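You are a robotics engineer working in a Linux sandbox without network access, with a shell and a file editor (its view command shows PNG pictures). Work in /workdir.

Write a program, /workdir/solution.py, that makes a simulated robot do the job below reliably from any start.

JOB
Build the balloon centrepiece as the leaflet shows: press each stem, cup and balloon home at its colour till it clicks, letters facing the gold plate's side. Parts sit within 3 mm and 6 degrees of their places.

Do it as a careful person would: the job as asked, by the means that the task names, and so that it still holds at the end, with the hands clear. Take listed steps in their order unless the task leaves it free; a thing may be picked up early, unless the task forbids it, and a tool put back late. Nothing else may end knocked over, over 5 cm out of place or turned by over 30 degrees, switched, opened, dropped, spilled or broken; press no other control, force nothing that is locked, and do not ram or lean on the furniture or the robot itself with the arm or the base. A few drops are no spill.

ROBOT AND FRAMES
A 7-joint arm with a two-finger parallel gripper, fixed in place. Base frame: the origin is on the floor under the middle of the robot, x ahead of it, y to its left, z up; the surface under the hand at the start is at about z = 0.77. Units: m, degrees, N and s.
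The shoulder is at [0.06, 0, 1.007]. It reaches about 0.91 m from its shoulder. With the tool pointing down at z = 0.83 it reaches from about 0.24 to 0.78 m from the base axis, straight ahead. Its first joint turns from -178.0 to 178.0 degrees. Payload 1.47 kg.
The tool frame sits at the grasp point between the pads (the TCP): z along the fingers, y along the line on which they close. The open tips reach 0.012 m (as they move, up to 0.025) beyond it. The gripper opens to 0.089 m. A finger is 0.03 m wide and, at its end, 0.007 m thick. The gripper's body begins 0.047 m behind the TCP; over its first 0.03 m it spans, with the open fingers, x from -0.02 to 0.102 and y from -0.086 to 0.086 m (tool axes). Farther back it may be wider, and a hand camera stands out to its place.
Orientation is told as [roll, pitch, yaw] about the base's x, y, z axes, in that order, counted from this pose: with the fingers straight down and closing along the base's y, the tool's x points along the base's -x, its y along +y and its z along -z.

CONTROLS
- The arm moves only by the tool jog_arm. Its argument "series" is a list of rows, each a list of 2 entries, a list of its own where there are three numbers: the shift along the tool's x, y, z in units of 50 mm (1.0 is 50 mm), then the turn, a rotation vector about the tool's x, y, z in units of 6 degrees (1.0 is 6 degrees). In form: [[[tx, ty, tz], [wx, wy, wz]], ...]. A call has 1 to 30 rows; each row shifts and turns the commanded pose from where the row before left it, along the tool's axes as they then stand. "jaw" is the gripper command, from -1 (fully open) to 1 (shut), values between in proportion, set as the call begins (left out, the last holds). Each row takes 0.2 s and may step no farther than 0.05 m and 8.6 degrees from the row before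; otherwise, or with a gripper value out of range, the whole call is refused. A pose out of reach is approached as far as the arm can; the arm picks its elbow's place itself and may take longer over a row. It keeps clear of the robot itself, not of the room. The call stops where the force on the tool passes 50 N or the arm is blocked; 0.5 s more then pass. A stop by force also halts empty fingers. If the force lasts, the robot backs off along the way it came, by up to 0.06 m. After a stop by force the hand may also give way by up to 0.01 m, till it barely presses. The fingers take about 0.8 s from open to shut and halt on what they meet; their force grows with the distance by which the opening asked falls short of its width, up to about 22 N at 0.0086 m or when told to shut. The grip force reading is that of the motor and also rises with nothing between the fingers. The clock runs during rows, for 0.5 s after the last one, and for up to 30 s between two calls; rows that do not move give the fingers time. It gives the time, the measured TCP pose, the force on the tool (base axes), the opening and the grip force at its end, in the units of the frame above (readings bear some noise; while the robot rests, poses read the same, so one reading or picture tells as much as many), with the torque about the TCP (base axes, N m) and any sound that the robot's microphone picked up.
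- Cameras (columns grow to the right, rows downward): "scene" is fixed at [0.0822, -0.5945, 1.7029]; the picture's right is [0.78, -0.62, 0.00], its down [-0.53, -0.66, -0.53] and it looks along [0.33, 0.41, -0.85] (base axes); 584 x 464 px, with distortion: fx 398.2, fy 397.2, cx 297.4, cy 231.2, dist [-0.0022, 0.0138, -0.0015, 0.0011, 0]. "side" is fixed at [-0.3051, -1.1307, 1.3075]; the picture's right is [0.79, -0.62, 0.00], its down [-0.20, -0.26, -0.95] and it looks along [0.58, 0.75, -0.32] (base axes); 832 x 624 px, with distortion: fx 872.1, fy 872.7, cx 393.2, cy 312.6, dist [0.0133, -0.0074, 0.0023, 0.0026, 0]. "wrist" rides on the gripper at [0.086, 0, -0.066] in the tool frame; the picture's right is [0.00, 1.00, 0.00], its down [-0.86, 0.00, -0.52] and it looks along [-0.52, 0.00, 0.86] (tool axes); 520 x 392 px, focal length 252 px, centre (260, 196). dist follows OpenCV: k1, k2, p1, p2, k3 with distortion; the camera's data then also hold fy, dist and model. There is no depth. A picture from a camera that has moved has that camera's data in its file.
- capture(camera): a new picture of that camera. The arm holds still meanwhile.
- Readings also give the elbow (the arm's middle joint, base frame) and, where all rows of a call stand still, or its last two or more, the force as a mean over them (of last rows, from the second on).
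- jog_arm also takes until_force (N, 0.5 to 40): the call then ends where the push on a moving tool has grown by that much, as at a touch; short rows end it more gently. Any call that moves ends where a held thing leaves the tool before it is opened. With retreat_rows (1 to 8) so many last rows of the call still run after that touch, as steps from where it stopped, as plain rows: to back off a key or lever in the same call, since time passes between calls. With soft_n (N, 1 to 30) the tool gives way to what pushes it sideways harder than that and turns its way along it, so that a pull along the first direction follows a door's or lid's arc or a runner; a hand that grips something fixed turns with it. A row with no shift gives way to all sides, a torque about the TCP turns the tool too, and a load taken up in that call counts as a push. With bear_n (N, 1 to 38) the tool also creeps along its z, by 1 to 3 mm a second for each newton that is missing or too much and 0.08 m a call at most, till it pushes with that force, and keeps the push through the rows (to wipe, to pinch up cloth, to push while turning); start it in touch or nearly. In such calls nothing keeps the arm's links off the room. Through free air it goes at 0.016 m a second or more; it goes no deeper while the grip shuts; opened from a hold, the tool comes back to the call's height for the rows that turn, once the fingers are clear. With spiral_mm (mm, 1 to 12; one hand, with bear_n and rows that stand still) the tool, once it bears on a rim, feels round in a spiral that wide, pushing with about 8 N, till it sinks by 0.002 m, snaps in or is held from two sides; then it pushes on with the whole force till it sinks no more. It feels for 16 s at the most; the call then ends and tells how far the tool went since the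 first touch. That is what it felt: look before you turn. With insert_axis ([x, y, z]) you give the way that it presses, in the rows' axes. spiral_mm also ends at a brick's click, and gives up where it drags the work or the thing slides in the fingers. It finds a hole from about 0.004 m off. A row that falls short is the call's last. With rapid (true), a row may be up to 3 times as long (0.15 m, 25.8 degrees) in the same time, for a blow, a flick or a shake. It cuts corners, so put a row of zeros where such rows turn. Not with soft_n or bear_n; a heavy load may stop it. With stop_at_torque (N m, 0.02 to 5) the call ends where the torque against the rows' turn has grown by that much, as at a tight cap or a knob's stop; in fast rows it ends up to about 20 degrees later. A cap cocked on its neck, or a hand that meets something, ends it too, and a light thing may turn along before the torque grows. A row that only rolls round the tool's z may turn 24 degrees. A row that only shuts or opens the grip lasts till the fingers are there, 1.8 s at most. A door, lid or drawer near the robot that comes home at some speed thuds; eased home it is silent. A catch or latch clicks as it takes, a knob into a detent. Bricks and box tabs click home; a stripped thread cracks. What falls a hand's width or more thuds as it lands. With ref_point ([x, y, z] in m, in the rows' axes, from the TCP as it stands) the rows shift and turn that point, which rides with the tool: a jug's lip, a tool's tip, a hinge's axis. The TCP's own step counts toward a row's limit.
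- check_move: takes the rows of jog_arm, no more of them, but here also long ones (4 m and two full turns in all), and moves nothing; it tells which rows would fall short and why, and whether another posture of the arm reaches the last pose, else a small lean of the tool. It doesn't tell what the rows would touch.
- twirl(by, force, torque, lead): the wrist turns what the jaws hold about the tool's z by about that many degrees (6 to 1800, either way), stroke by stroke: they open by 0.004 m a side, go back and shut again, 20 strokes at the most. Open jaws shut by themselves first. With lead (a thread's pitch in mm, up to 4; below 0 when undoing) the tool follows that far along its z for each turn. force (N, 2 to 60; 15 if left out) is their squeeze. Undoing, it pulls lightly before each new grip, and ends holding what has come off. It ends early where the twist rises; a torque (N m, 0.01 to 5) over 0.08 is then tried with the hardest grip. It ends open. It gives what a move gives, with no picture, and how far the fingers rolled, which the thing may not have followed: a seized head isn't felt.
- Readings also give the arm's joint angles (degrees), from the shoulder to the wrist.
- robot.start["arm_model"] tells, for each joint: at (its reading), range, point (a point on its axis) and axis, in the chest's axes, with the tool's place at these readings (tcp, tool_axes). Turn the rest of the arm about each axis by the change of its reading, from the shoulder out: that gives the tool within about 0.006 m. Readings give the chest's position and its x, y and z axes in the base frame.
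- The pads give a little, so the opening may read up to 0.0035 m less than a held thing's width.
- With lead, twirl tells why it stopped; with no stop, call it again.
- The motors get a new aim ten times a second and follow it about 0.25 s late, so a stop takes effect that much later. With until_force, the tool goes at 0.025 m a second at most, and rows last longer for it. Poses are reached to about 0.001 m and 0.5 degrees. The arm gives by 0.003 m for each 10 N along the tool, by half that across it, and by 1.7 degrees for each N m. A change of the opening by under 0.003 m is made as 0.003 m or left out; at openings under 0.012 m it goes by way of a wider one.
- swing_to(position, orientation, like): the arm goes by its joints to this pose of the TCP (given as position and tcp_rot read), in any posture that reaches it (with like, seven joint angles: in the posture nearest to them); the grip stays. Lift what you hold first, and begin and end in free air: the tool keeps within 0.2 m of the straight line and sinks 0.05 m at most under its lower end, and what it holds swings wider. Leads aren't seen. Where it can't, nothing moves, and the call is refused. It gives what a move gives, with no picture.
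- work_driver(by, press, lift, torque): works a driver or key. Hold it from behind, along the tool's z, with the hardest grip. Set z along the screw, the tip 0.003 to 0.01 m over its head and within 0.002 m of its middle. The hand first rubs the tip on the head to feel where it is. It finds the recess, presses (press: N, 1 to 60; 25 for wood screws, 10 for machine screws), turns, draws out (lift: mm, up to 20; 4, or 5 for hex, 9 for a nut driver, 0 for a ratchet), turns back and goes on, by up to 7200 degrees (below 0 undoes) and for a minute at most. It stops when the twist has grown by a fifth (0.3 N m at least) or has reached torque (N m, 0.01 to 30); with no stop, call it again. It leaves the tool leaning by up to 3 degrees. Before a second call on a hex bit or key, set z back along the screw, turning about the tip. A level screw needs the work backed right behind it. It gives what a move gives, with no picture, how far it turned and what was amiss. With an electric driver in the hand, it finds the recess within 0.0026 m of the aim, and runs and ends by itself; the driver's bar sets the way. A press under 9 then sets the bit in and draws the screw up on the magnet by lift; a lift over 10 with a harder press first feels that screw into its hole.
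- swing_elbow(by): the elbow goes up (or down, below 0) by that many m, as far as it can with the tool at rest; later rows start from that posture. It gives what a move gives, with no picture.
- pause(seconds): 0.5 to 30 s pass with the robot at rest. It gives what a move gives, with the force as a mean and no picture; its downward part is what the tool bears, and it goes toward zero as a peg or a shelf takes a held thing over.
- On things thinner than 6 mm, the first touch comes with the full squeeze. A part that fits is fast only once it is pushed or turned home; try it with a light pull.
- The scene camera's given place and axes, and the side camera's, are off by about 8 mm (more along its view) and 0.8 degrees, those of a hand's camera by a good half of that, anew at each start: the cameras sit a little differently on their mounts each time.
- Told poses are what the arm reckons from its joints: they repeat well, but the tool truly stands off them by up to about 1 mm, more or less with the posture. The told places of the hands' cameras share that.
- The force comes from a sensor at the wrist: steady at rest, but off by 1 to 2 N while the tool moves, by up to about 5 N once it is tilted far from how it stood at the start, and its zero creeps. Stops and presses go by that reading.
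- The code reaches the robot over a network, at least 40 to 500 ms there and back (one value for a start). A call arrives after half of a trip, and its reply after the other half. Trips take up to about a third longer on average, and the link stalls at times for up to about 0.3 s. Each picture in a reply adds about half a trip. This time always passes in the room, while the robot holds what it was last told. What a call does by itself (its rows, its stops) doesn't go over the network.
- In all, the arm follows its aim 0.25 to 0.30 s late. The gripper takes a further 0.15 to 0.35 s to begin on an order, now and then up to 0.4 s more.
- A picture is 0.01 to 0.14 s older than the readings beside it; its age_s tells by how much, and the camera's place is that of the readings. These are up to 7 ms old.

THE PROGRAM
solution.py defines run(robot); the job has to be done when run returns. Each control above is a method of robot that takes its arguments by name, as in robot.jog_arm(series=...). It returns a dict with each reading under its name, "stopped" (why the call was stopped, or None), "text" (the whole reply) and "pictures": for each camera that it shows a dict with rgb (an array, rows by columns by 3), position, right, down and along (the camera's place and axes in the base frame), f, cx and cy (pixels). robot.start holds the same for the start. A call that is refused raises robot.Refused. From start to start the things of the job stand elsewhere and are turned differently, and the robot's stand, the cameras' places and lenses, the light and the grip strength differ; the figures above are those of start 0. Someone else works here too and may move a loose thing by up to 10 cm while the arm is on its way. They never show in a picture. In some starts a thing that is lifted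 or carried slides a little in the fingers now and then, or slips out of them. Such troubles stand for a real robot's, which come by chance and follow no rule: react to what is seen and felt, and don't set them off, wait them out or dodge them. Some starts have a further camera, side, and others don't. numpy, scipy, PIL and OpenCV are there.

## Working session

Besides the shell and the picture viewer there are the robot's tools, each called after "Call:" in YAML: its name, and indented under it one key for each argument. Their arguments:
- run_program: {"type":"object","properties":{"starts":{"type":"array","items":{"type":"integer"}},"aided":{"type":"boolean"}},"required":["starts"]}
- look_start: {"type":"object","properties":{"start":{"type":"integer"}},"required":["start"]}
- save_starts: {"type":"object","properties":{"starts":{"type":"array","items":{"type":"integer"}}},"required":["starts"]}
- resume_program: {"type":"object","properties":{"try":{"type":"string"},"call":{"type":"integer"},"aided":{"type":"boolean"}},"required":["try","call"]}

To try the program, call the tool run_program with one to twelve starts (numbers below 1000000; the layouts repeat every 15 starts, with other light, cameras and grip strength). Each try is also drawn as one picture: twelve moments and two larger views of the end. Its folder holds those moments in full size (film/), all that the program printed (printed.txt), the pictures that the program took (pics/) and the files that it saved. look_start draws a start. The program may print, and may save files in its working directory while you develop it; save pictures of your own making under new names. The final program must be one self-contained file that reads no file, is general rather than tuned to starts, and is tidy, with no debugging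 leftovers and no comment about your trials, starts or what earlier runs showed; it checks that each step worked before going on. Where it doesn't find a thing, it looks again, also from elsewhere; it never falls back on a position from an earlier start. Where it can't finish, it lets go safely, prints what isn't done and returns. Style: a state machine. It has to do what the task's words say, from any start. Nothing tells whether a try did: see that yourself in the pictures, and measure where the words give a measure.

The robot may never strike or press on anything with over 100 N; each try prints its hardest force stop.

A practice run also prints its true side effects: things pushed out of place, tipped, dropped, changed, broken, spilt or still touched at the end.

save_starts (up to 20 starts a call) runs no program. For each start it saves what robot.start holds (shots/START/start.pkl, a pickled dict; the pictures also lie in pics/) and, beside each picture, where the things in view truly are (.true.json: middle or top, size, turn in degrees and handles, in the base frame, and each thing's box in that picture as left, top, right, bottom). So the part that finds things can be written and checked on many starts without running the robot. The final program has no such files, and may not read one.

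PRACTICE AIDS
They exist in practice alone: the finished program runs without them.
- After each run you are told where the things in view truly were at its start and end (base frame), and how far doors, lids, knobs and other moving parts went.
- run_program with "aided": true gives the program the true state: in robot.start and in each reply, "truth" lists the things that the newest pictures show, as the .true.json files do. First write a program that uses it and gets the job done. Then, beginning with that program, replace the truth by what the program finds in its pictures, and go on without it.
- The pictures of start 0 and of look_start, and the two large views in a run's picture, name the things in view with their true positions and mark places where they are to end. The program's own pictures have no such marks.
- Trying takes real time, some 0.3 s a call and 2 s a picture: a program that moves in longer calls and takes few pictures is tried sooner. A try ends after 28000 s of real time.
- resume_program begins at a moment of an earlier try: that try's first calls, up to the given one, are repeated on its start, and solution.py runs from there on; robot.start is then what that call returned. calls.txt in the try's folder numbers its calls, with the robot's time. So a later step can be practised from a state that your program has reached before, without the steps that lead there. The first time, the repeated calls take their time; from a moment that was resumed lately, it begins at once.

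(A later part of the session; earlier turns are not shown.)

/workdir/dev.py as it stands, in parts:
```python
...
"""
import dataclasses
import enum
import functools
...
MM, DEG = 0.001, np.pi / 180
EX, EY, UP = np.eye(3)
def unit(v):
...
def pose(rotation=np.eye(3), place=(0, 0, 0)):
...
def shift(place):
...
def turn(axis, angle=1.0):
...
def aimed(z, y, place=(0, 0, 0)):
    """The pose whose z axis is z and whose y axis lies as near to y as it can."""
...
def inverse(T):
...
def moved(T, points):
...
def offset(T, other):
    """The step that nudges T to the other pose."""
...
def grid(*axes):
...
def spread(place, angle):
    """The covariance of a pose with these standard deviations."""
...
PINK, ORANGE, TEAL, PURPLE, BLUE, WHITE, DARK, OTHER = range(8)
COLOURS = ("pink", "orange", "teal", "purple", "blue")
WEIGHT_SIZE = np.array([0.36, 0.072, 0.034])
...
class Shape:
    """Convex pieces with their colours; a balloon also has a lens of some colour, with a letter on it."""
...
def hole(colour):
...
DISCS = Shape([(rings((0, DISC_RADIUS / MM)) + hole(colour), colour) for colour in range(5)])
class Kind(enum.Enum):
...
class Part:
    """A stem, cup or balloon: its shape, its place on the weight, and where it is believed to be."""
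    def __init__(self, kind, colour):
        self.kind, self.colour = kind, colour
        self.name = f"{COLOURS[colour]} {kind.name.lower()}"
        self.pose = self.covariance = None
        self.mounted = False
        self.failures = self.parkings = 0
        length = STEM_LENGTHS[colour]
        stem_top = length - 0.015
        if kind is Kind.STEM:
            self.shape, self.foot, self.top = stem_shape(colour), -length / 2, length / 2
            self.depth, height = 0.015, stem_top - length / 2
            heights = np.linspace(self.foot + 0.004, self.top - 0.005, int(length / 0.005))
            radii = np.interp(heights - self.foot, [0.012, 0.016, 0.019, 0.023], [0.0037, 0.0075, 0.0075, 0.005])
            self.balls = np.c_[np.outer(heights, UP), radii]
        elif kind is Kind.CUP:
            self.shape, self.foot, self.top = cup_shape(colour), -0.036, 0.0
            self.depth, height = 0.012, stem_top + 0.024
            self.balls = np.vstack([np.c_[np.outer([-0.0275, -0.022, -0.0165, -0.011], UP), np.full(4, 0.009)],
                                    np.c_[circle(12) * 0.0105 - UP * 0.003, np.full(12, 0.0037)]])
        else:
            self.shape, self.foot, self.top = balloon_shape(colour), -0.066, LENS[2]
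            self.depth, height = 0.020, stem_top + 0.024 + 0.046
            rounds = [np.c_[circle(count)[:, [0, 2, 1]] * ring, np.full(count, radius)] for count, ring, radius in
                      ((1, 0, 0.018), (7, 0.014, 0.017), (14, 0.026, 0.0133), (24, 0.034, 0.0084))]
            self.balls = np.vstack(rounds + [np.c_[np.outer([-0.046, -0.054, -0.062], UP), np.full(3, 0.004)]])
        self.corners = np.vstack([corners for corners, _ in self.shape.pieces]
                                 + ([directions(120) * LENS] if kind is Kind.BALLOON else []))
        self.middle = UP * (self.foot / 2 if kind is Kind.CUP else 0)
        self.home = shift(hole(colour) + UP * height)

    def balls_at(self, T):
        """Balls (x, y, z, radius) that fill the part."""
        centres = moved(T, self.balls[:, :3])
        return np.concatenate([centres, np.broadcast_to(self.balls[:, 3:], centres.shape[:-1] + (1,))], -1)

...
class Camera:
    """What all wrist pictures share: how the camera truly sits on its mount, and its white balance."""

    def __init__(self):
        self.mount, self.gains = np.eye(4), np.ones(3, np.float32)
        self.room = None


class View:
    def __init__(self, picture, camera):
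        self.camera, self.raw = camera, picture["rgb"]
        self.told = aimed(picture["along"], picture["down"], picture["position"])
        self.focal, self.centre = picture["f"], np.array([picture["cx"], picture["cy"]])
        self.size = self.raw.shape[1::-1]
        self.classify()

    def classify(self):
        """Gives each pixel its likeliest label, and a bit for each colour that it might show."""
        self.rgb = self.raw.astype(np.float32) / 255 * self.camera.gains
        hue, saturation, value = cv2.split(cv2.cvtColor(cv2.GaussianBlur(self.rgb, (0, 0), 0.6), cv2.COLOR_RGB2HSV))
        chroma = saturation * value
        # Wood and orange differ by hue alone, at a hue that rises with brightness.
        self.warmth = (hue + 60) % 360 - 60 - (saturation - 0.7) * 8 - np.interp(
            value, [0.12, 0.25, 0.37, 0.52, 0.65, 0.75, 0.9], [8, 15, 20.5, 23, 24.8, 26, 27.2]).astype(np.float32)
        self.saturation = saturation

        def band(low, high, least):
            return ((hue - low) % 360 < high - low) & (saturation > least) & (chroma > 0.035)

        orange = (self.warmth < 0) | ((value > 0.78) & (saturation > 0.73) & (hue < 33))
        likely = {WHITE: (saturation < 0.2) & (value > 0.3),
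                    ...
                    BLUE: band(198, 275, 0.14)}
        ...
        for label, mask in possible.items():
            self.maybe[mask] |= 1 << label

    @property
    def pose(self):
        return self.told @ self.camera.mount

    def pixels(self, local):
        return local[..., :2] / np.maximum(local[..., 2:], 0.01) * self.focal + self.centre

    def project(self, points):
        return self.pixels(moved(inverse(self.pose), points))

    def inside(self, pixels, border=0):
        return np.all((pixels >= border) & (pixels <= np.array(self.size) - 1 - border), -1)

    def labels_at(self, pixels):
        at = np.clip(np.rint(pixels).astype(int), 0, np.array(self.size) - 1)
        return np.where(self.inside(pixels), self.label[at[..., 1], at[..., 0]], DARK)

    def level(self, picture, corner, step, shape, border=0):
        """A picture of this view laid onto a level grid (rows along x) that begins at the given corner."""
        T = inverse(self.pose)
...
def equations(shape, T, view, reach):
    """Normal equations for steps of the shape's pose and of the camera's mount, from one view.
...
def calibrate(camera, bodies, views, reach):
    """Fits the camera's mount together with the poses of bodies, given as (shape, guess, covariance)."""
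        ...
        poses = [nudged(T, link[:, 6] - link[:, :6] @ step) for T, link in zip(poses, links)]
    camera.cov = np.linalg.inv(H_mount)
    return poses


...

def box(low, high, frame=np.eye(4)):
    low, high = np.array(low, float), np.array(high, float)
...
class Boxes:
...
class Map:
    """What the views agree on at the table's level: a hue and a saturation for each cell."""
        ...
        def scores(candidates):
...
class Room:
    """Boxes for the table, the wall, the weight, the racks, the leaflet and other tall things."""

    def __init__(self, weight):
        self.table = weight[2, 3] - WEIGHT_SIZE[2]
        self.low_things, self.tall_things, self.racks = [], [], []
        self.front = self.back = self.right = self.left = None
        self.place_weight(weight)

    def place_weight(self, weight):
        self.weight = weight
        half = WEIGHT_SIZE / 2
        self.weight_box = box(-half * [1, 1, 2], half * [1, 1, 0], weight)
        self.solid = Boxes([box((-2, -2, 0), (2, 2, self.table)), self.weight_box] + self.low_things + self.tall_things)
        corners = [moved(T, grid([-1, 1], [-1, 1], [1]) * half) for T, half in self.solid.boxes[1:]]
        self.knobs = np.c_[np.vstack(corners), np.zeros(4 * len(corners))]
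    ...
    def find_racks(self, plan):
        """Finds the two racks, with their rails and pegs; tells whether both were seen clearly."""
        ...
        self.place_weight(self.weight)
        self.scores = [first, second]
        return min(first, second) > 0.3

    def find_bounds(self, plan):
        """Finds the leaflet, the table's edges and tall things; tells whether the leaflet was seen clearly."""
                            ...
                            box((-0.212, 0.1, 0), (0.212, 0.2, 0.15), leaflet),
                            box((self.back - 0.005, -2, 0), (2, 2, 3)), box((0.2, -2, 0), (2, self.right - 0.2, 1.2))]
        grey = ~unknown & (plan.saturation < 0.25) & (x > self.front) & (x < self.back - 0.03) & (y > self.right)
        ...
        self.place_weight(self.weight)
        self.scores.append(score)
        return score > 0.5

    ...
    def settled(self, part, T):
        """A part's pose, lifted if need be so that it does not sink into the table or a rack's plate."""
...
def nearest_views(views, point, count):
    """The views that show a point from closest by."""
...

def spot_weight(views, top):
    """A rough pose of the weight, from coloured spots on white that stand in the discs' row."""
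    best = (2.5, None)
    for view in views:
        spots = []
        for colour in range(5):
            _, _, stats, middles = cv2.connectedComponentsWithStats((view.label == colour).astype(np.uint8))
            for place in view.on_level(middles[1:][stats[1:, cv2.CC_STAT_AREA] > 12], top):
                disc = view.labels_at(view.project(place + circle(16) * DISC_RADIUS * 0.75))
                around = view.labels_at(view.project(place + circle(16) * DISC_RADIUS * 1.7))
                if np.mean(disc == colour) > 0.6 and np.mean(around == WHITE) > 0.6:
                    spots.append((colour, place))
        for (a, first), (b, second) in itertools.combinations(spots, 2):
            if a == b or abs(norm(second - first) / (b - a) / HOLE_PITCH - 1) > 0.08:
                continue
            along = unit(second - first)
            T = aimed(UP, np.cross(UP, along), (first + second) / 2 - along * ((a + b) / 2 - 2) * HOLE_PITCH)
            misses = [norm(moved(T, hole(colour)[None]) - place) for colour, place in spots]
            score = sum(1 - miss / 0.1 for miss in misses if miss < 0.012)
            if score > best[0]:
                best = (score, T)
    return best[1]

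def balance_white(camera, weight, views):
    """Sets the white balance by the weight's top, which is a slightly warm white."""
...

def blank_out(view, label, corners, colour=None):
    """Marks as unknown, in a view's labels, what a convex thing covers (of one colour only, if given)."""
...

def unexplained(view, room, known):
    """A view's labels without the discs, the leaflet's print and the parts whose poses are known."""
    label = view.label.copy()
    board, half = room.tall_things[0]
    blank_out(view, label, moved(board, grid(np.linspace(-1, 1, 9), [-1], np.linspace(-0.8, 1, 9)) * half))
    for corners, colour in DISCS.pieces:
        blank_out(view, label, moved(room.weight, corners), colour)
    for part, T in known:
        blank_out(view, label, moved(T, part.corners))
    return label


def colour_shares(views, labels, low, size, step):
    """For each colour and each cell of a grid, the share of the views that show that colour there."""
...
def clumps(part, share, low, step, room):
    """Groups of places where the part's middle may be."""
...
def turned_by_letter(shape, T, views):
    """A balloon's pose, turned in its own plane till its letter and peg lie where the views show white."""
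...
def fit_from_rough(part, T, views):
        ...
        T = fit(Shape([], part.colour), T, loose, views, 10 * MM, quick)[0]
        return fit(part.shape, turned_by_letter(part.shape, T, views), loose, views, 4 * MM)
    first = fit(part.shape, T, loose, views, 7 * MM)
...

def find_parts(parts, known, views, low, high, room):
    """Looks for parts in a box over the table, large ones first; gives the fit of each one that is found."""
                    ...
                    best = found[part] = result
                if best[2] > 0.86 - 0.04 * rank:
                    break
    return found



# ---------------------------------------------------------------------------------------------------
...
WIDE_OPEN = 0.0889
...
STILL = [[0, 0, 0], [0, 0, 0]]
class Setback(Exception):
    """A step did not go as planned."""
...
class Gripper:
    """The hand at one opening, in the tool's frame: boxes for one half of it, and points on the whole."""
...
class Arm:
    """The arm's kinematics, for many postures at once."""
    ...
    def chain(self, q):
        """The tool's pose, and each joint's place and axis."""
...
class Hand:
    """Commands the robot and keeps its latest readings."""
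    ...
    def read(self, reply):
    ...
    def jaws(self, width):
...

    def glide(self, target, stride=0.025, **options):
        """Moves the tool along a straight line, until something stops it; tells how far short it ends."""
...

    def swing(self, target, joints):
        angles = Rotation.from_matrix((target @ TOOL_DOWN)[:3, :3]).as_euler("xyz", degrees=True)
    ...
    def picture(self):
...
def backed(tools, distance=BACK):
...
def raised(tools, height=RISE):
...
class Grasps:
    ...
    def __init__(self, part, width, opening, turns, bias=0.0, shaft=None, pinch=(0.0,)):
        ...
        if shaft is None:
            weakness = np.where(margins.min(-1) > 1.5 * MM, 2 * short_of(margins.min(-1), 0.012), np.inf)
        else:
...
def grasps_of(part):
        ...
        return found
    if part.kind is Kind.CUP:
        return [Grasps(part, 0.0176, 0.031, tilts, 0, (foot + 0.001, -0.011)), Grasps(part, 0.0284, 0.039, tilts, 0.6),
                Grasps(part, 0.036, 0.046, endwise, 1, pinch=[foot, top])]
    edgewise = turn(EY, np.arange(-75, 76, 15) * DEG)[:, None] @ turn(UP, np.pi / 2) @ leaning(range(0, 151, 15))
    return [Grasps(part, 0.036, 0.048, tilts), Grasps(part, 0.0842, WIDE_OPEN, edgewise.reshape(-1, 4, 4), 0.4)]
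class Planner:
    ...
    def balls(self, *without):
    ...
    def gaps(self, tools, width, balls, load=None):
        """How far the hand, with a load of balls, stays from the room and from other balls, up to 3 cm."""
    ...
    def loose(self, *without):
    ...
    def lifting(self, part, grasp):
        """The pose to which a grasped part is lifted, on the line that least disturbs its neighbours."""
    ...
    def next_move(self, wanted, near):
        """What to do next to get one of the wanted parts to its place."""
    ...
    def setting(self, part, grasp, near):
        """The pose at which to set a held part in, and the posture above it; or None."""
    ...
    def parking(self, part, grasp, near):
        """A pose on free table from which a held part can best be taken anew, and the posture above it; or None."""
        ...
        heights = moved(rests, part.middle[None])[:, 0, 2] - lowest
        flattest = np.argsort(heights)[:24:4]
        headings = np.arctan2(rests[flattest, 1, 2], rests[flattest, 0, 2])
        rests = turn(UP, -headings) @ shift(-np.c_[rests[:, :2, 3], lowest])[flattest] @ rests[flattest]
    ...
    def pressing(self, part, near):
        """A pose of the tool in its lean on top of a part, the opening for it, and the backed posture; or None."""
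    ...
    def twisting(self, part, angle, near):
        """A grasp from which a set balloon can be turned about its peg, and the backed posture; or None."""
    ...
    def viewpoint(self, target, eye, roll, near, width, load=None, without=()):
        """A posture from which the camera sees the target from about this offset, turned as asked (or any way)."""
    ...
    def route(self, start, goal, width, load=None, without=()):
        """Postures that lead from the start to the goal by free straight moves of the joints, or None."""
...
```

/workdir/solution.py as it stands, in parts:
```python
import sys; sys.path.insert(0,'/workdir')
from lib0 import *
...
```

```bash
cd /workdir && python3 - <<'E'
import re
def edit(p,*pairs):
    s=open(p).read()
    for a,b in pairs:
        assert a in s,(p,a[:60]); s=s.replace(a,b,1)
    open(p,'w').write(s)
def between(p,a,b,new):
    s=open(p).read(); i=s.index(a); j=s.index(b,i) if b else len(s); open(p,'w').write(s[:i]+new+s[j:])
open('/workdir/ed.py','w').write('''def edit(p,*pairs):
    p='/workdir/src/'+p; s=open(p).read()
    for a,b in pairs:
        assert a in s,(p,a[:60]); s=s.replace(a,b,1)
    open(p,'w').write(s)
def between(p,a,b,new):
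    p='/workdir/src/'+p; s=open(p).read(); i=s.index(a); j=s.index(b,i) if b else len(s); open(p,'w').write(s[:i]+new+s[j:])
''')
edit('src/50_plan.py',("margins.min(-1) > 1.5 * MM","margins.min(-1) > 0.4 * MM"),
 ("        flattest = np.argsort(heights)[:24:4]\n","        if part.kind is Kind.CUP:\n            heights[rests[:, 2, 2] > 0.995] = 0.011\n        flattest = np.argsort(heights)[[0, 1, 3, 8, 14, 24]]\n"))
edit('src/30_vision.py',
 ("    def __init__(self, picture, camera):\n        self.camera, self.raw = camera, picture[\"rgb\"]","    def __init__(self, picture, camera, fingers=()):\n        self.camera, self.raw, self.fingers = camera, picture[\"rgb\"], fingers"),
 ("            self.maybe[mask] |= 1 << label\n","""            self.maybe[mask] |= 1 << label
        for corners in self.fingers:
            self.blank_out(corners)

    def blank_out(self, corners, colour=None):
        \"\"\"Marks as unknown what a convex thing covers (of one colour only, if given).\"\"\"
        local = moved(inverse(self.pose), corners)
        local = local[local[:, 2] > 0.02]
        if len(local) > 2:
            mask = np.zeros_like(self.label)
            cv2.fillConvexPoly(mask, cv2.convexHull(np.rint(self.pixels(local)).astype(np.int32)), 1)
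            mask = (cv2.dilate(mask, np.ones((5, 5))) > 0) & (True if colour is None else self.label == colour)
            self.label, self.maybe = np.where(mask, np.uint8(DARK), self.label), self.maybe * ~mask

    def without(self, parts):
        \"\"\"A copy of this view in which these parts, given with their poses, are unknown.\"\"\"
        view = copy.copy(self)
        for part, T in parts:
            view.blank_out(moved(T, part.corners))
        return view
"""),
 ("    camera.cov = np.linalg.inv(H_mount)\n",""))
edit('src/10_base.py',("import dataclasses\n","import copy\nimport dataclasses\n"))
between('src/40_find.py',"def spot_weight","def balance_white",'''def spot_weight(views, top):
    """A rough pose of the weight, from coloured spots on white that stand in the discs' row; or None."""
    low, step, size = np.array([0.1, -0.8, top]), 3 * MM, (300, 530)
    radii = norm(grid(*[np.arange(-10, 11)] * 2), axis=1).reshape(21, 21) * step
    disc, ring = (np.float32(mask / mask.sum()) for mask in (radii < 0.012, (radii > 0.019) & (radii < 0.03)))
    spots = np.zeros((5, *size), np.float32)
    for view in views:
        label = view.level(view.label, low, step, size, DARK)
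        white = cv2.filter2D(np.float32(label == WHITE), -1, ring)
        spots = np.maximum(spots, [cv2.filter2D(np.float32(label == colour), -1, disc) * white for colour in range(5)])
    spots = [cv2.blur(cv2.dilate(spot, np.ones((3, 3))), (3, 3)) for spot in spots]
    best = (1.6, None)
    for T in turn(UP, np.arange(180) * 2 * DEG):
        cells = np.rint(moved(T, np.array([hole(colour) for colour in range(5)]))[:, :2] / step).astype(int)
        score = sum(np.roll(spot, -cell, (0, 1)) for spot, cell in zip(spots, cells))
        if score.max() > best[0]:
            best = (score.max(), shift(low + np.r_[np.unravel_index(score.argmax(), size), 0] * step) @ T)
    return best[1]


''')
between('src/40_find.py',"def blank_out","def colour_shares",'''def unexplained(view, room, known):
    """A view's labels without the discs, the leaflet's print and the parts whose poses are known."""
    view = view.without(known)
    board, half = room.tall_things[0]
    view.blank_out(moved(board, grid(np.linspace(-1, 1, 9), [-1], np.linspace(-0.8, 1, 9)) * half))
    for corners, colour in DISCS.pieces:
        view.blank_out(moved(room.weight, corners), colour)
    return view.label


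''')
edit('src/35_room.py',
 ('''    def __init__(self, weight):
        self.table = weight[2, 3] - WEIGHT_SIZE[2]
        self.low_things, self.tall_things, self.racks = [], [], []
        self.front = self.back = self.right = self.left = None
        self.place_weight(weight)

    def place_weight(self, weight):
        self.weight = weight
        half = WEIGHT_SIZE / 2
        self.weight_box = box(-half * [1, 1, 2], half * [1, 1, 0], weight)
        self.solid = Boxes([box((-2, -2, 0), (2, 2, self.table)), self.weight_box] + self.low_things + self.tall_things)
''','''    def __init__(self):
        self.table, self.weight = TABLE, np.eye(4)
        self.low_things, self.tall_things, self.racks = [], [], []
        self.front = self.back = self.right = self.left = None
        self.keep_above(0.29)

    def keep_above(self, height):
        """Keeps the hand this high over the table, while what stands there is not yet known."""
        self.unknown = [box((0.25, -1, 0), (2, 1, self.table + height))] if height else []
        self.place_weight(self.weight)

    def place_weight(self, weight):
        self.weight = weight
        half = WEIGHT_SIZE / 2
        self.weight_box = box(-half * [1, 1, 2], half * [1, 1, 0], weight)
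        self.solid = Boxes([box((-2, -2, 0), (2, 2, self.table)), self.weight_box]
                           + self.low_things + self.tall_things + self.unknown)
'''),
 ("        self.scores = [first, second]\n",""),("        self.scores.append(score)\n",""),
 ("def box(low","TABLE = 0.77\n\n\ndef box(low"),
 ("box((self.back - 0.005, -2, 0), (2, 2, 3)), box(","box((self.back - 0.005, -2, 0), (2, 2, 3)), box((self.back - 0.22, -2, 1.42), (2, 2, 3)),\n                            box("))
between('src/45_arm.py',"    def glide(","    def swing(",'''    def glide(self, *targets, stride=0.025, **options):
        """Moves the tool along straight lines, until something stops it; tells how far short it ends."""
        rows = []
        for origin, target in zip((self.pose, *targets), targets):
            step = offset(origin, target)
            count = int(np.clip(np.ceil(max(norm(step[:3]) / stride, norm(step[3:]) / (5 * DEG))), 1, 28 // len(targets)))
            rows += [[(step[:3] @ turn(step[3:], row / count)[:3, :3] / count / 0.05).tolist(),
                      (step[3:] / count / (6 * DEG)).tolist()] for row in range(count)]
        self.read(self.robot.jog_arm(series=rows + [STILL, STILL], **options))
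        return norm(self.pose[:3, 3] - targets[-1][:3, 3])

    def settle(self, *targets, **options):
        """Brings the tool to a free pose exactly."""
        miss = self.glide(*targets, **options)
        for _ in range(2):
            if not self.stopped and miss > 0.4 * MM:
                miss = self.glide(targets[-1], **options)
        if miss > 3 * MM:
            raise Setback(f"the hand ended {miss / MM:.0f} mm short ({self.stopped})")

''')
edit('src/40_find.py',
 ("        return fit(part.shape, turned_by_letter(part.shape, T, views), loose, views, 4 * MM)",
  """        standing = abs(T[2, 1]) < 0.25 and T[2, 3] > views[0].camera.room.table + 0.064
        T = aimed(UP, T[:3, 1], T[:3, 3]) if standing else turned_by_letter(part.shape, T, views)
        return fit(part.shape, T, loose, views, 4 * MM)"""),
 ("def find_parts(",'''def resting(part, T, covariance, views, room):
    """Refits a part that is known roughly, as standing straight if it nearly is: (pose, covariance, share)."""
    if T[2, 2] > np.cos(12 * DEG):
        T = aimed(UP, T[:3, 1], T[:3, 3])
        free = np.diag([1, 1, 1, 0, 0, 1])
        covariance = free @ covariance @ free + spread(0, 0.5 * DEG)
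    T, covariance, share = fit(part.shape, T, covariance, views, 4 * MM, (1, 1, 0.6, 0.3, 0, 0))
    return room.settled(part, T), covariance, share


def find_parts('''),
 ("            if part in found" if False else "                if best[2] > 0.86 - 0.04 * rank:\n                    break\n",
  "                if best[2] > 0.86 - 0.04 * rank:\n                    break\n            if part in found:\n                near = nearest_views(views, best[0][:3, 3], 6)\n                found[part] = resting(part, best[0], spread(3 * MM, 10 * DEG), near, room)\n"))
E
cat > src/70_job.py <<'E'


# ---------------------------------------------------------------------------------------------------
# Moving about and looking
# ---------------------------------------------------------------------------------------------------

def eye(distance, tilt, bearing=180):
    """An offset from what is looked at: so many degrees from straight above, toward this bearing."""
    return distance * (turn(UP, bearing * DEG) @ turn(EY, tilt * DEG))[:3, 2]


def yaw_of(part, weight):
    """How far a set balloon's face is turned from the weight's long side."""
    across = (inverse(weight) @ part.pose)[:3, 1]
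    return np.arctan(-across[0] / across[1])


class Worker:
    """The robot together with what it knows of the table."""

    def __init__(self, robot):
        self.hand, self.arm = Hand(robot), Arm(robot.start)
        self.camera, self.room = Camera(), Room()
        self.camera.room = self.room
        self.parts = [Part(kind, colour) for kind in Kind for colour in range(5)]
        self.planner = Planner(self.arm, self.room, self.parts)
        self.part = self.grasp = None

    def bulk(self):
        """The hand's opening, the balls of what it holds, and the parts that are no obstacles."""
        if self.grasp:
            return self.grasp.width, self.part.balls_at(inverse(self.grasp.tool)), [self.part]
        return round(np.clip(self.hand.width, 0, WIDE_OPEN), 3), None, []

    def travel(self, goal):
        """Swings to a posture along a free route, in pieces that keep near to straight lines."""
        path = self.planner.route(self.hand.joints, goal, *self.bulk())
        if path is None:
            raise Setback("there is no free route")
        pieces = list(zip(path, path[1:]))
        while pieces:
            start, end = pieces.pop(0)
            tools = self.arm.chain(np.linspace(start, end, 9))[0]
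            places = tools[:, :3, 3]
            if (np.abs(end - start).max() > 100 * DEG or places[:, 2].min() < places[[0, -1], 2].min() - 0.03
                    or norm(places - np.linspace(places[0], places[-1], 9), axis=1).max() > 0.12):
                pieces[:0] = [(start, (start + end) / 2), ((start + end) / 2, end)]
            else:
                self.hand.swing(tools[-1], end)
                self.follow_load()

    def follow_load(self):
        """Keeps a held part's pose up to date, and notices when the part is gone."""
        if self.grasp:
            if self.hand.width < self.grasp.width * 0.6 - MM:
                self.grasp = None
                raise Setback(f"the {self.part.name} has slipped out")
            self.part.pose = self.hand.pose @ inverse(self.grasp.tool)

    def view(self):
        fingers = [moved(self.hand.pose, corners) for corners in Gripper(self.bulk()[0]).fingers]
        return View(self.hand.picture(), self.camera, fingers)

    def look(self, target, *wishes):
        """Views of a point, each from about the wished offset and with the wished roll of the camera."""
        views = []
        if not self.grasp and self.hand.width < 0.08 and self.planner.gaps(
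                self.hand.pose[None], WIDE_OPEN, self.planner.balls()).min() > 5 * MM:
            self.hand.jaws(WIDE_OPEN)
        for wish, roll in wishes:
            posture = self.planner.viewpoint(np.asarray(target, float), wish, roll, self.hand.joints, *self.bulk())
            if posture is not None:
                self.travel(posture)
                views.append(self.view())
        return views

    def overview(self):
        """Views of the whole table from high up."""
        sides = np.array([0.36, 0.12, -0.12, -0.36]) * (1 if self.hand.pose[1, 3] > 0 else -1)
        return [view for side, tilt in zip(sides, (12, 5, 14, 12))
                for view in self.look([0.45 + 0.45 * np.tan(tilt * DEG), side, self.room.table], (eye(0.46, tilt), 0))]

    def look_around(self, target, distance):
        bearing = np.arctan2(target[1], target[0]) / DEG + 180
        return self.look(target, *[(eye(distance, tilt, bearing + aside), None)
                                   for tilt, aside in ((35, 75), (40, 0), (35, -75), (8, 180))])

    def assembly(self):
        """The shape of the weight's discs with the stems and cups that are home."""
        return Shape(DISCS.pieces + [(moved(part.home, corners), colour) for part in self.parts
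                                     if part.mounted and part.kind is not Kind.BALLOON for corners, colour in part.shape.pieces])

    def fit_weight(self, views, guess, doubt):
        """Refits the weight, and with it the parts on it; tells whether the views show it there."""
        others = [(part, part.pose) for part in self.parts
                  if part.pose is not None and (part.kind is Kind.BALLOON or not part.mounted)]
        covariance = spread([doubt, doubt, 0.3 * MM], [0.0005, 0.0005, doubt / 0.2])
        weight, _, share = fit(self.assembly(), guess, covariance, [view.without(others) for view in views], doubt + 2 * MM)
        if share > 0.5:
            for part in self.parts:
                if part.mounted:
                    part.pose = weight @ inverse(self.room.weight) @ part.pose
            self.room.place_weight(weight)
        return share > 0.5

    def find_weight(self):
        """Looks for the weight around where it was."""
        views = self.look(self.room.weight[:3, 3], (eye(0.32, 40), None), (eye(0.4, 25, 120), None))
        if not self.fit_weight(views, self.room.weight, 2 * MM):
            guess = spot_weight(views + self.overview(), self.room.weight[2, 3])
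            if guess is None or not self.fit_weight(views, guess, 5 * MM):
                raise Setback("the weight is not to be seen")

    def recheck(self, part, views):
        """Refits a loose part in new views, and forgets its pose if they show that it is gone."""
        T, covariance, share = resting(part, part.pose, part.covariance + spread(1.5 * MM, 3 * DEG), views, self.room)
        in_frame, in_sight, matched = sum(equations(part.shape, T, view, 0)[2] for view in views)[:3]
        if share > 0.6:
            part.pose, part.covariance = T, covariance
        elif in_sight > max(0.6 * in_frame, 30) and matched < 0.4 * in_sight:
            part.forget()
        return share > 0.6

    def search(self, views, low, high, least):
        """Takes up the missing parts that the views show, with at least this share matched, within a box."""
        missing = [part for part in self.parts if part.pose is None]
        known = [part for part in self.parts if part.pose is not None]
        low, high = np.r_[low[:2], self.room.table + 2 * MM], np.r_[high[:2], self.room.table + 0.16]
        for part, (T, covariance, share) in find_parts(missing, known, views, low, high, self.room).items():
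            part.pose, part.covariance = T, covariance
            if share < least:
                part.forget()

    def search_near(self, place, least):
        views = self.look_around(place, 0.22)
        for part in self.planner.loose():
            if norm(part.pose[:3, 3] - place) < 0.2:
                self.recheck(part, views)
        self.search(views, place - 0.2, place + 0.2, least)

    def hiding_places(self, part):
        """Places to look for a missing part: where it last was, where its colour shows, and then all over."""
        if part.last_place is not None:
            yield np.r_[part.last_place[:2], self.room.table + 0.02]
        views, low, step = self.overview(), np.r_[TABLE_LOW, self.room.table + 2 * MM], 4 * MM
        known = [(other, other.pose) for other in self.parts if other.pose is not None]
        shares = colour_shares(views, [unexplained(view, self.room, known) for view in views], low,
                               np.r_[(TABLE_HIGH - TABLE_LOW) / step, 30].astype(int), step)
        for places in itertools.islice(clumps(part, shares[part.colour], low, step, self.room), 3):
            yield places.mean(0)
        yield from (rack[:3, 3] + UP * 0.02 for rack in self.room.racks)
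        yield from grid([self.room.front + 0.14, self.room.back - 0.16],
                        np.linspace(self.room.right + 0.12, self.room.left, 4), [self.room.table + 0.02])

    def look_in_hand(self, view):
        """Measures how the held part sits between the pads; tells whether it could."""
        part, contact = self.part, self.grasp.contact
        adjoint = np.kron(np.eye(2), contact[:3, :3])
        adjoint[:3, 3:] = np.cross(contact[:3, 3], contact[:3, :3].T).T
        guess, firm = self.hand.pose @ inverse(self.grasp.tool), self.grasp.width < 0.02

        def fitted(slide, pivot, doubt):
            covariance = spread([doubt, 0.5 * MM, doubt], [0.01 if firm else 0.04, doubt * 30, 0.01 if firm else 0.04])
            start = guess @ contact @ shift(slide) @ turn(EY, pivot * DEG) @ inverse(contact)
            return fit(part.shape, start, adjoint @ covariance @ adjoint.T, [view], 2 * doubt)

        best = fitted(np.zeros(3), 0, 1.5 * MM)
        if best[2] < 0.85:
            downward = unit(-(guess @ contact)[2, :3] * [1, 0, 1])
            slipped = max((fitted(downward * slide, pivot, 4 * MM) for slide in (0, 7 * MM) for pivot in (0, -12, 12, -25, 25)),
                          key=lambda result: result[2])
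            best = slipped if slipped[2] > best[2] + 0.07 else best
        if best[2] > 0.5:
            part.pose = best[0]
            tool = inverse(part.pose) @ self.hand.pose
            self.grasp = dataclasses.replace(self.grasp, tool=tool, contact=pose(tool[:3, :3], contact[:3, 3]))
        return best[2] > 0.5

    def close_on(self, tool, width):
        """Goes in gently to a pose and shuts the fingers on something of this width."""
        self.hand.settle(backed(tool, 0.02), until_force=5)
        if self.hand.glide(tool, stride=2 * MM, until_force=4) > 3.5 * MM:
            raise Setback(f"something is in the way to the {self.part.name}")
        if self.hand.stopped:
            self.hand.glide(raised(self.hand.pose, 0.6 * MM))
        self.hand.jaws(0)
        if abs(self.hand.width - width) > 3 * MM:
            raise Setback(f"the {self.part.name} is not between the pads as it should be")

    def let_go(self, opening):
        self.grasp = None
        self.hand.jaws(opening)
        self.hand.glide(backed(self.hand.pose), stride=8 * MM)

    def insert(self, seat, shifts):
        """Lowers the held part into its hole, trying it at each small shift; tells whether it went in."""
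        hand, part = self.hand, self.part
        for aside in shifts:
            tool = shift(aside) @ seat @ self.grasp.tool
            above = raised(tool, part.depth + 4 * MM)
            hand.settle(raised(hand.pose, max(above[2, 3] - hand.pose[2, 3], 0)), above, stride=5 * MM)
            hand.glide(raised(tool, -3 * MM), stride=MM, until_force=3)
            self.follow_load()
            if not hand.stopped:
                return False
            if hand.pose[2, 3] - tool[2, 3] < 5.5 * MM:
                return True
        return False

    def twist(self, part, angle):
        """Turns a set balloon about its peg."""
        plan = self.planner.twisting(part, angle, self.hand.joints)
        if plan is None:
            raise Setback(f"the {part.name} cannot be turned")
        tool, grasps, posture = plan
        self.hand.jaws(grasps.opening)
        self.travel(posture)
        self.close_on(tool, grasps.width)
        turns = part.pose @ turn(UP, np.linspace(0, angle, int(abs(angle) / (15 * DEG)) + 2)[1:]) @ inverse(part.pose)
        self.hand.glide(*(turns @ self.hand.pose))
        part.pose = turns[-1] @ part.pose
        self.let_go(grasps.opening)

    def measure_set(self, part, views):
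        """Refits a part that stands in its place; tells whether the views show it there."""
        T, _, share = fit(part.shape, part.pose, spread(2 * MM, np.array([2, 2, 12]) * DEG), views, 6 * MM)
        if share > 0.5:
            part.pose = T
        return share > 0.5

    def is_set(self, part):
        """Whether a part stands in its hole, pressed or not."""
        between = inverse(self.room.weight @ part.home) @ part.pose
        return norm(between[:2, 3]) < 8 * MM and abs(between[2, 3]) < 12 * MM and between[2, 2] > 0.97


# ---------------------------------------------------------------------------------------------------
# The job
# ---------------------------------------------------------------------------------------------------

LEAFLET_STEPS = ((Kind.STEM, range(5)), (Kind.CUP, range(5)), (Kind.BALLOON, (PINK, BLUE)),
                 (Kind.BALLOON, (ORANGE, PURPLE)), (Kind.BALLOON, (TEAL,)))
MOST_FAILURES, MOST_STATES = 9, 400


class State(enum.Enum):
    SURVEY, CHOOSE, FIND, PICK, SEAT, PARK, ALIGN, PRESS, INSPECT, RECOVER, GIVE_UP, DONE = range(12)


class Job(Worker):
    """The state machine.  Each state is the method of its name, and gives the next state."""

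    def __init__(self, robot):
        super().__init__(robot)
        self.move, self.surveyed, self.setbacks = None, False, 0

    def run(self):
        state = State.SURVEY
        for count in itertools.count():
            if state is State.DONE:
                return
            try:
                state = getattr(self, state.name.lower())() if count != MOST_STATES else State.GIVE_UP
            except (Setback, self.hand.robot.Refused) as trouble:
                print(f"{state.name.lower()}: {trouble}")
                self.setbacks += 1
                state = State.DONE if state is State.GIVE_UP else State.RECOVER if self.setbacks < 50 else State.GIVE_UP

    def survey(self):
        """Finds the weight, calibrates the camera on it, and maps the table and the parts."""
        hand, room = self.hand, self.room
        hand.glide(raised(hand.pose, max(room.table + 0.35 - hand.pose[2, 3], 0)), jaw=-1)
        high = self.overview()
        weight = spot_weight(high, room.table + WEIGHT_SIZE[2])
        if weight is None:
            raise Setback("the weight is not to be seen")
        doubt = spread([0.02, 0.02, 0.002], [0.001, 0.001, 0.05])
        weight, = calibrate(self.camera, [(DISCS, weight, doubt)], high, 0.014)
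        balance_white(self.camera, weight, high)
        room.place_weight(weight)
        plan = Map(high, room.table + 3 * MM)
        room.find_racks(plan)
        room.find_bounds(plan)
        room.keep_above(0.165)
        first = np.sign(hand.pose[1, 3])
        racks = sorted((rack[:3, 3] + UP * 0.02 for rack in room.racks), key=lambda place: -first * place[1])
        views = high + self.look_around(racks[0], 0.27)
        views += self.look(weight[:3, 3], (eye(0.3, 35, 90 * first), -np.pi / 2 * first), (eye(0.27, 5), -np.pi / 2 * first),
                           (eye(0.28, 30), 0), (eye(0.27, 5), np.pi / 2 * first), (eye(0.3, 35, -90 * first), np.pi / 2 * first))
        views += self.look_around(racks[1], 0.27)
        if not self.fit_weight(views[-6:], weight, 8 * MM):
            raise Setback("the weight has moved")
        weight, = calibrate(self.camera, [(DISCS, weight, doubt)], views, 0.01)
        balance_white(self.camera, weight, views)
        room.table = weight[2, 3] - WEIGHT_SIZE[2]
        room.place_weight(weight)
        if not (room.find_racks(Map(views, room.table + 4 * MM)) and room.find_bounds(Map(high, room.table + 2 * MM))):
            raise Setback("the racks or the leaflet are not to be seen")
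        self.search(views, TABLE_LOW, TABLE_HIGH, 0.76)
        self.surveyed = True
        return State.CHOOSE

    def choose(self):
        """Takes the next part of the leaflet's current step, or one that is in its way."""
        steps = ([part for part in self.parts if part.kind is kind and part.colour in colours and not part.mounted]
                 for kind, colours in LEAFLET_STEPS)
        wanted = next(filter(None, steps), None)
        if not wanted:
            return State.INSPECT
        for self.part in self.parts:
            if self.part.pose is None and (self.part in wanted or not self.part.searches):
                return State.FIND
        self.room.keep_above(0)
        for self.part in wanted:
            if self.is_set(self.part):
                return State.ALIGN
        self.move = self.planner.next_move(wanted, self.hand.joints)
        if self.move.part is None:
            raise Setback(f"the hand cannot get at the {self.part.name}")
        self.part = self.move.part
        return State.PICK

    def find(self):
        part = self.part
        part.searches += 1
        for tried, place in enumerate(self.hiding_places(part)):
            self.search_near(place, max(0.7 - 0.04 * tried, 0.6))
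            if part.pose is not None:
                return State.CHOOSE
        part.failures += 3
        raise Setback(f"the {part.name} is not to be found")

    def pick(self):
        hand, part, grasp, planned = self.hand, self.part, self.move.grasp, self.move.rest
        if self.planner.gaps(hand.pose[None], grasp.opening, self.planner.balls()).min() > 3 * MM:
            hand.jaws(grasp.opening)
        self.travel(self.move.posture)
        if abs(hand.width - grasp.opening) > 2 * MM:
            hand.jaws(grasp.opening)
        part.pose, views = planned, [self.view()]
        for other in self.planner.loose(part):
            if norm(other.pose[:3, 3] - planned[:3, 3]) < 0.11:
                self.recheck(other, views)
        if not self.recheck(part, views):
            self.search_near(planned[:3, 3], 0.65)
            if part.pose is None or norm(part.pose[:3, 3] - planned[:3, 3]) > 3 * MM:
                return State.CHOOSE
            self.travel(self.move.posture)
            hand.jaws(grasp.opening)
        change = offset(planned @ grasp.contact, part.pose @ grasp.contact)
        if norm(change[:3]) > 4 * MM or norm(change[3:]) > 8 * DEG:
            return State.CHOOSE
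        tool = part.pose @ grasp.tool
        lowest = [moved(T, Gripper(grasp.width).points)[:, 2].min() for T in (planned @ grasp.tool, tool)]
        self.close_on(raised(tool, max(lowest[0] - lowest[1] - 0.5 * MM, 0)), grasp.width)
        tool = inverse(part.pose) @ hand.pose
        self.grasp = dataclasses.replace(grasp, tool=tool @ shift(EY * (inverse(tool) @ grasp.contact)[1, 3]))
        hand.glide(self.planner.lifting(part, self.grasp), stride=5 * MM)
        self.follow_load()
        return State.SEAT if self.move.direct else State.PARK

    def seat(self):
        """Carries the held part over its hole, measures both, and sets it in."""
        hand, part = self.hand, self.part
        for attempt in range(4):
            plan = self.planner.setting(part, self.grasp, hand.joints)
            if plan is None:
                return State.PARK
            self.travel(plan[1])
            seat, view = inverse(self.room.weight) @ plan[0], self.view()
            planned = self.grasp.tool
            self.look_in_hand(view)
            if not self.fit_weight([view], self.room.weight, 1.5 * MM):
                self.find_weight()
                continue
            if norm(offset(planned, self.grasp.tool) * [1, 1, 1, 0.04, 0.04, 0.04]) > 4 * MM:
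                continue
            along = unit(np.cross(hand.pose[:3, 1], UP))
            shifts = np.array([[0, 0], [1, 0], [-1, 0], [0, 1], [0, -1], [2, 0], [-2, 0]]) * (1.8 + 0.4 * attempt) * MM
            if self.insert(self.room.weight @ seat, shifts @ [along, np.cross(UP, along)]):
                part.pose = self.room.weight @ seat
                self.let_go(self.grasp.opening)
                return State.ALIGN
            hand.glide(raised(hand.pose, part.depth + 8 * MM), stride=5 * MM)
        part.failures += 1
        return State.PARK

    def park(self):
        """Lays the held part down on free table."""
        part = self.part
        part.parkings += 1
        self.look_in_hand(self.view())
        plan = self.planner.parking(part, self.grasp, self.hand.joints)
        if plan is None:
            raise Setback(f"there is nowhere to lay the {part.name}")
        self.travel(plan[1])
        self.hand.glide(raised(plan[0] @ self.grasp.tool, -MM), stride=1.5 * MM, until_force=3)
        self.follow_load()
        self.let_go(self.grasp.opening)
        place = part.pose[:3, 3]
        part.covariance = spread(3 * MM, 10 * DEG)
        self.search_near(place, 0.65)
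        return State.CHOOSE

    def align(self):
        """Turns a set balloon till its letter faces the weight's long side."""
        part = self.part
        for _ in range(4 if part.kind is Kind.BALLOON else 0):
            views = self.look(part.pose[:3, 3], (eye(0.2, 20), None))
            self.fit_weight(views, self.room.weight, MM)
            if not (self.measure_set(part, views) and self.is_set(part)):
                raise Setback(f"the {part.name} does not stand in its cup")
            yaw = yaw_of(part, self.room.weight)
            if abs(yaw) < 2.5 * DEG:
                break
            self.twist(part, -yaw)
        return State.INSPECT if part.mounted else State.PRESS

    def press(self):
        """Presses the set part with the fingertips till it clicks."""
        hand, part = self.hand, self.part
        home = self.room.weight @ part.home
        part.pose = aimed(UP, part.pose[:3, 1], home[:3, 3])
        plan = self.planner.pressing(part, hand.joints)
        if plan is None:
            raise Setback(f"the {part.name} cannot be pressed")
        tool, opening, posture = plan
        hand.jaws(opening)
        self.travel(posture)
        hand.settle(raised(tool, 0.016), until_force=5)
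        clicks = hand.clicks
        for force, depth in ((18, 0.011), (12, 0.016)):
            hand.glide(raised(tool, -depth), stride=MM, until_force=force)
            touched, height = hand.stopped, hand.pose[2, 3] - tool[2, 3]
            if hand.clicks > clicks or not touched:
                break
        hand.glide(raised(hand.pose, 0.012), backed(raised(tool, 0.005), 0.05), stride=0.01)
        if hand.clicks == clicks and not (touched and abs(height) < 2.5 * MM and part.failures > 1):
            raise Setback(f"the {part.name} has not clicked")
        part.mounted = True
        print(f"{part.name} is home")
        return State.CHOOSE

    def inspect(self):
        """Checks that every part stands in its place, and that every letter faces the right way."""
        middle = self.room.weight[:3, 3] + UP * 0.12
        views = self.look(middle, (eye(0.27, 55), None), (eye(0.26, 25, 130), None), (eye(0.26, 25, 230), None))
        self.fit_weight(views, self.room.weight, MM)
        for self.part in self.parts:
            if self.part.kind is Kind.BALLOON and self.part.failures < MOST_FAILURES:
                if not self.measure_set(self.part, views) or abs(yaw_of(self.part, self.room.weight)) > 3.5 * DEG:
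                    self.part.failures += 3
                    return State.ALIGN
        print("The centrepiece is built.")
        return State.DONE

    def recover(self):
        """Gets the hand clear after a setback, and looks again at what it was working on."""
        hand, part = self.hand, self.part
        if not self.surveyed:
            return State.SURVEY if self.setbacks < 4 else State.GIVE_UP
        part.failures += 1
        if part.failures > MOST_FAILURES:
            return State.GIVE_UP
        if self.grasp:
            hand.glide(raised(hand.pose, 0.03), until_force=8)
            self.follow_load()
            return State.SEAT if self.move.direct and part.failures % 3 else State.PARK
        if self.planner.gaps(hand.pose[None], self.bulk()[0], self.planner.balls()).min() < 0.01:
            self.let_go(min(hand.width + 0.01, WIDE_OPEN))
        if part.pose is not None and not part.mounted:
            part.covariance = spread(2 * MM, 5 * DEG)
            self.search_near(part.pose[:3, 3], 0.65)
        return State.CHOOSE

    def give_up(self):
        left = [part.name for part in self.parts if not part.mounted]
        print("Not done:", ", ".join(left) or "the check of the finished piece")
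        if self.grasp:
            self.park()
        self.hand.glide(raised(self.hand.pose, 0.05), until_force=8)
        return State.DONE


def run(robot):
    Job(robot).run()
E
python3 - <<'E'
import sys; sys.path.insert(0,'/workdir')
from ed import *
edit('35_room.py',("TABLE = 0.77\n","TABLE = 0.77\nTABLE_LOW, TABLE_HIGH = np.array([0.15, -0.75]), np.array([1.0, 0.7])\n"))
edit('22_part.py',("self.pose = self.covariance = None","self.pose = self.covariance = self.last_place = None"),("self.failures = self.parkings = 0","self.failures = self.parkings = self.searches = 0"),
("    def balls_at(","    def forget(self):\n        self.last_place, self.pose, self.searches = self.pose[:3, 3], None, 0\n\n    def balls_at("))
E
cat > devlog.py <<'E'


# ---- development logging (never part of the final build)
import pickle as _pk, time as _tm, traceback as _tb, builtins as _bi
_L = open('log.txt', 'w'); _S = {'n': 0, 'truth': {}, 'job': None, 't0': _tm.process_time(), 'call': 0}
np.set_printoptions(precision=1, suppress=True, linewidth=250)
def _log(*a): _L.write(' '.join(map(str, a)) + '\n'); _L.flush()
def print(*a):
    _log('##', *a)
    if 'is home' not in str(a[0]): _bi.print(*a)
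_NM = {Kind.STEM: 'balloon stem', Kind.CUP: 'balloon cup', Kind.BALLOON: 'foil balloon'}; _OFF = {Kind.STEM: 0, Kind.CUP: .018, Kind.BALLOON: .012}
def _err(p, T=None):
    T = p.pose if T is None else T; t = _S['truth'].get(f'{COLOURS[p.colour]} {_NM[p.kind]}')
    if T is None: return 'lost'
    if t is None: return ''
    return f"err{(T[:3,3]-T[:3,2]*_OFF[p.kind]-t['centre'])*1e3} tilt {np.arccos(min(1,T[2,2]))/DEG:.1f}/{t['tilt']}"
def _wrap(cls, name, after):
    f = getattr(cls, name)
    def g(self, *a, **k):
        r = f(self, *a, **k); after(self, r, *a, **k); return r
    setattr(cls, name, g)
def _read(self, r, reply):
    _S['time'] = reply['time_s']; _S['call'] += 1
    if reply.get('heard'): _log('     heard', reply['heard'])
_wrap(Hand, 'read', _read)
_wrap(Hand, 'glide', lambda s, r, *t, **k: _log(f"   glide c{_S['call']-1} miss{(s.pose[:3,3]-t[-1][:3,3])*1e3} F{s.force} w{s.width*1e3:.1f}", k.get('until_force', ''), (s.stopped or '')[:60]))
def _sw(s, r, T, q):
    if np.abs(s.joints - q).max() > 3 * DEG or norm(s.pose[:3, 3] - T[:3, 3]) > .002: _log('   swing', np.degrees(q), np.degrees(s.joints - q), (s.pose[:3, 3] - T[:3, 3]) * 1e3)
_wrap(Hand, 'swing', _sw)
_wrap(Hand, 'jaws', lambda s, r, w: _log(f'   jaws {w*1e3:.1f} -> {s.width*1e3:.1f} F{s.force}'))
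def _picture(self):
    o = self.robot.capture(camera='wrist'); _S['call'] += 1; _S['n'] += 1; j = _S['job']
    _S['truth'] = {**_S['truth'], **{t['name']: t for t in o.get('truth', [])}}
    o['pose'] = self.pose; o['width'] = j.bulk()[0]; o['mount'] = j.camera.mount; o['gains'] = j.camera.gains; o['room'] = dict(j.room.__dict__, solid=None, screens=None)
    o['parts'] = [(p.pose, p.covariance, p.mounted) for p in j.parts]; o['grasp'] = j.grasp and dict(j.grasp.__dict__); o['part'] = j.part and j.parts.index(j.part); o['joints'] = self.joints
    _pk.dump(o, open(f"v{_S['n']:03d}.pkl", 'wb')); _log(f"   v{_S['n']:03d} c{_S['call']-1}")
    return o['pictures']['wrist']
Hand.picture = _picture
_fit = fit
def fit(*a, **k):
    r = _fit(*a, **k); _S['share'] = r[2]; _S.setdefault('shares', []).append(round(float(r[2]), 2)); return r
def _fw(s, r, *a):
    t = _S['truth'].get('balloon weight'); W = s.room.weight
    _log(f"  weight {r} share {_S['share']:.2f} at {W[:3,3]*1e3} yaw {np.arctan2(W[1,0],W[0,0])/DEG:.1f}", t and (t['centre'], t['yaw']))
_wrap(Worker, 'fit_weight', _fw)
_wrap(Worker, 'recheck', lambda s, r, p, v: (p is s.part or not r) and _log(f"  recheck {p.name} {r} {_S['share']:.2f}", _err(p)))
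_wrap(Worker, 'measure_set', lambda s, r, p, v: _log(f"  set {p.name} {_S['share']:.2f} off{(inverse(s.room.weight@p.home)@p.pose)[:3,3]*1e3} yaw {yaw_of(p,s.room.weight)/DEG:.1f}", _err(p)))
_lih = Worker.look_in_hand
def _lih2(s, v):
    g = s.grasp; _S['shares'] = []; e = _err(s.part, s.hand.pose @ inverse(g.tool)); r = _lih(s, v); d = offset(inverse(g.tool) @ g.contact, inverse(s.grasp.tool) @ g.contact)
    _log(f"  inhand {_S['shares']} shift{d[:3]*1e3} turn{d[3:]/DEG} before {e} after", _err(s.part)); return r
Worker.look_in_hand = _lih2
_fp = find_parts
def find_parts(parts, *a):
    r = _fp(parts, *a)
    for p in parts: _log('  found', p.name, '--' if p not in r else f'{r[p][2]:.2f} {r[p][0][:3,3]*1e3} {_err(p, r[p][0])}')
    return r
def _nm(s, m, *a):
    if m.part:
        g = m.grasp; ac = lambda x: np.arccos(np.clip(x, -1, 1)) / DEG
        _log(f"  move {m.part.name} direct={m.direct} c{m.cost:.1f} w{g.width*1e3:.0f} phi{ac(-g.tool[2,2]):.0f} psi{90-ac(g.tool[2,1]):.0f} pick{ac(-(m.rest@g.tool)[2,2]):.0f} cam{'+' if g.tool[2,0]>0 else '-'} parttilt{ac(m.rest[2,2]):.0f}")
_wrap(Planner, 'next_move', _nm)
def _state(name):
    f = getattr(Job, name)
    def g(self):
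        _S['job'] = self; _log(f"{name.upper()} {self.part.name if self.part and name != 'choose' else ''} t{_S['time']:.0f} cpu{_tm.process_time()-_S['t0']:.0f}")
        try: r = f(self)
        except (Setback, self.hand.robot.Refused): raise
        except Exception: _log(_tb.format_exc()); raise
        if name == 'survey': _log('  mount', offset(np.eye(4), self.camera.mount) * [1e3, 1e3, 1e3, 57.3, 57.3, 57.3], 'table', round(self.room.table, 4), 'bounds', np.array([self.room.front, self.room.back, self.room.right, self.room.left]) * 1e3, len(self.room.tall_things))
        return r
    setattr(Job, name, g)
for _s in State:
    if _s is not State.DONE: _state(_s.name.lower())
E
cat > build.sh <<'E'
#!/bin/sh
# ./build.sh -> dev.py ; ./build.sh log -> solution.py with logging ; ./build.sh final -> clean solution.py
cd /workdir; cat src/[0-9]*.py > dev.py
[ "$1" = log ] && cat dev.py devlog.py > solution.py
[ "$1" = final ] && cp dev.py solution.py
python3 -m pyflakes dev.py 2>/dev/null; python3 -c "import dev"
E
cp solution.py tmp/old_collect.py; ./build.sh log; wc -l dev.py
```

```text
1964 dev.py
```

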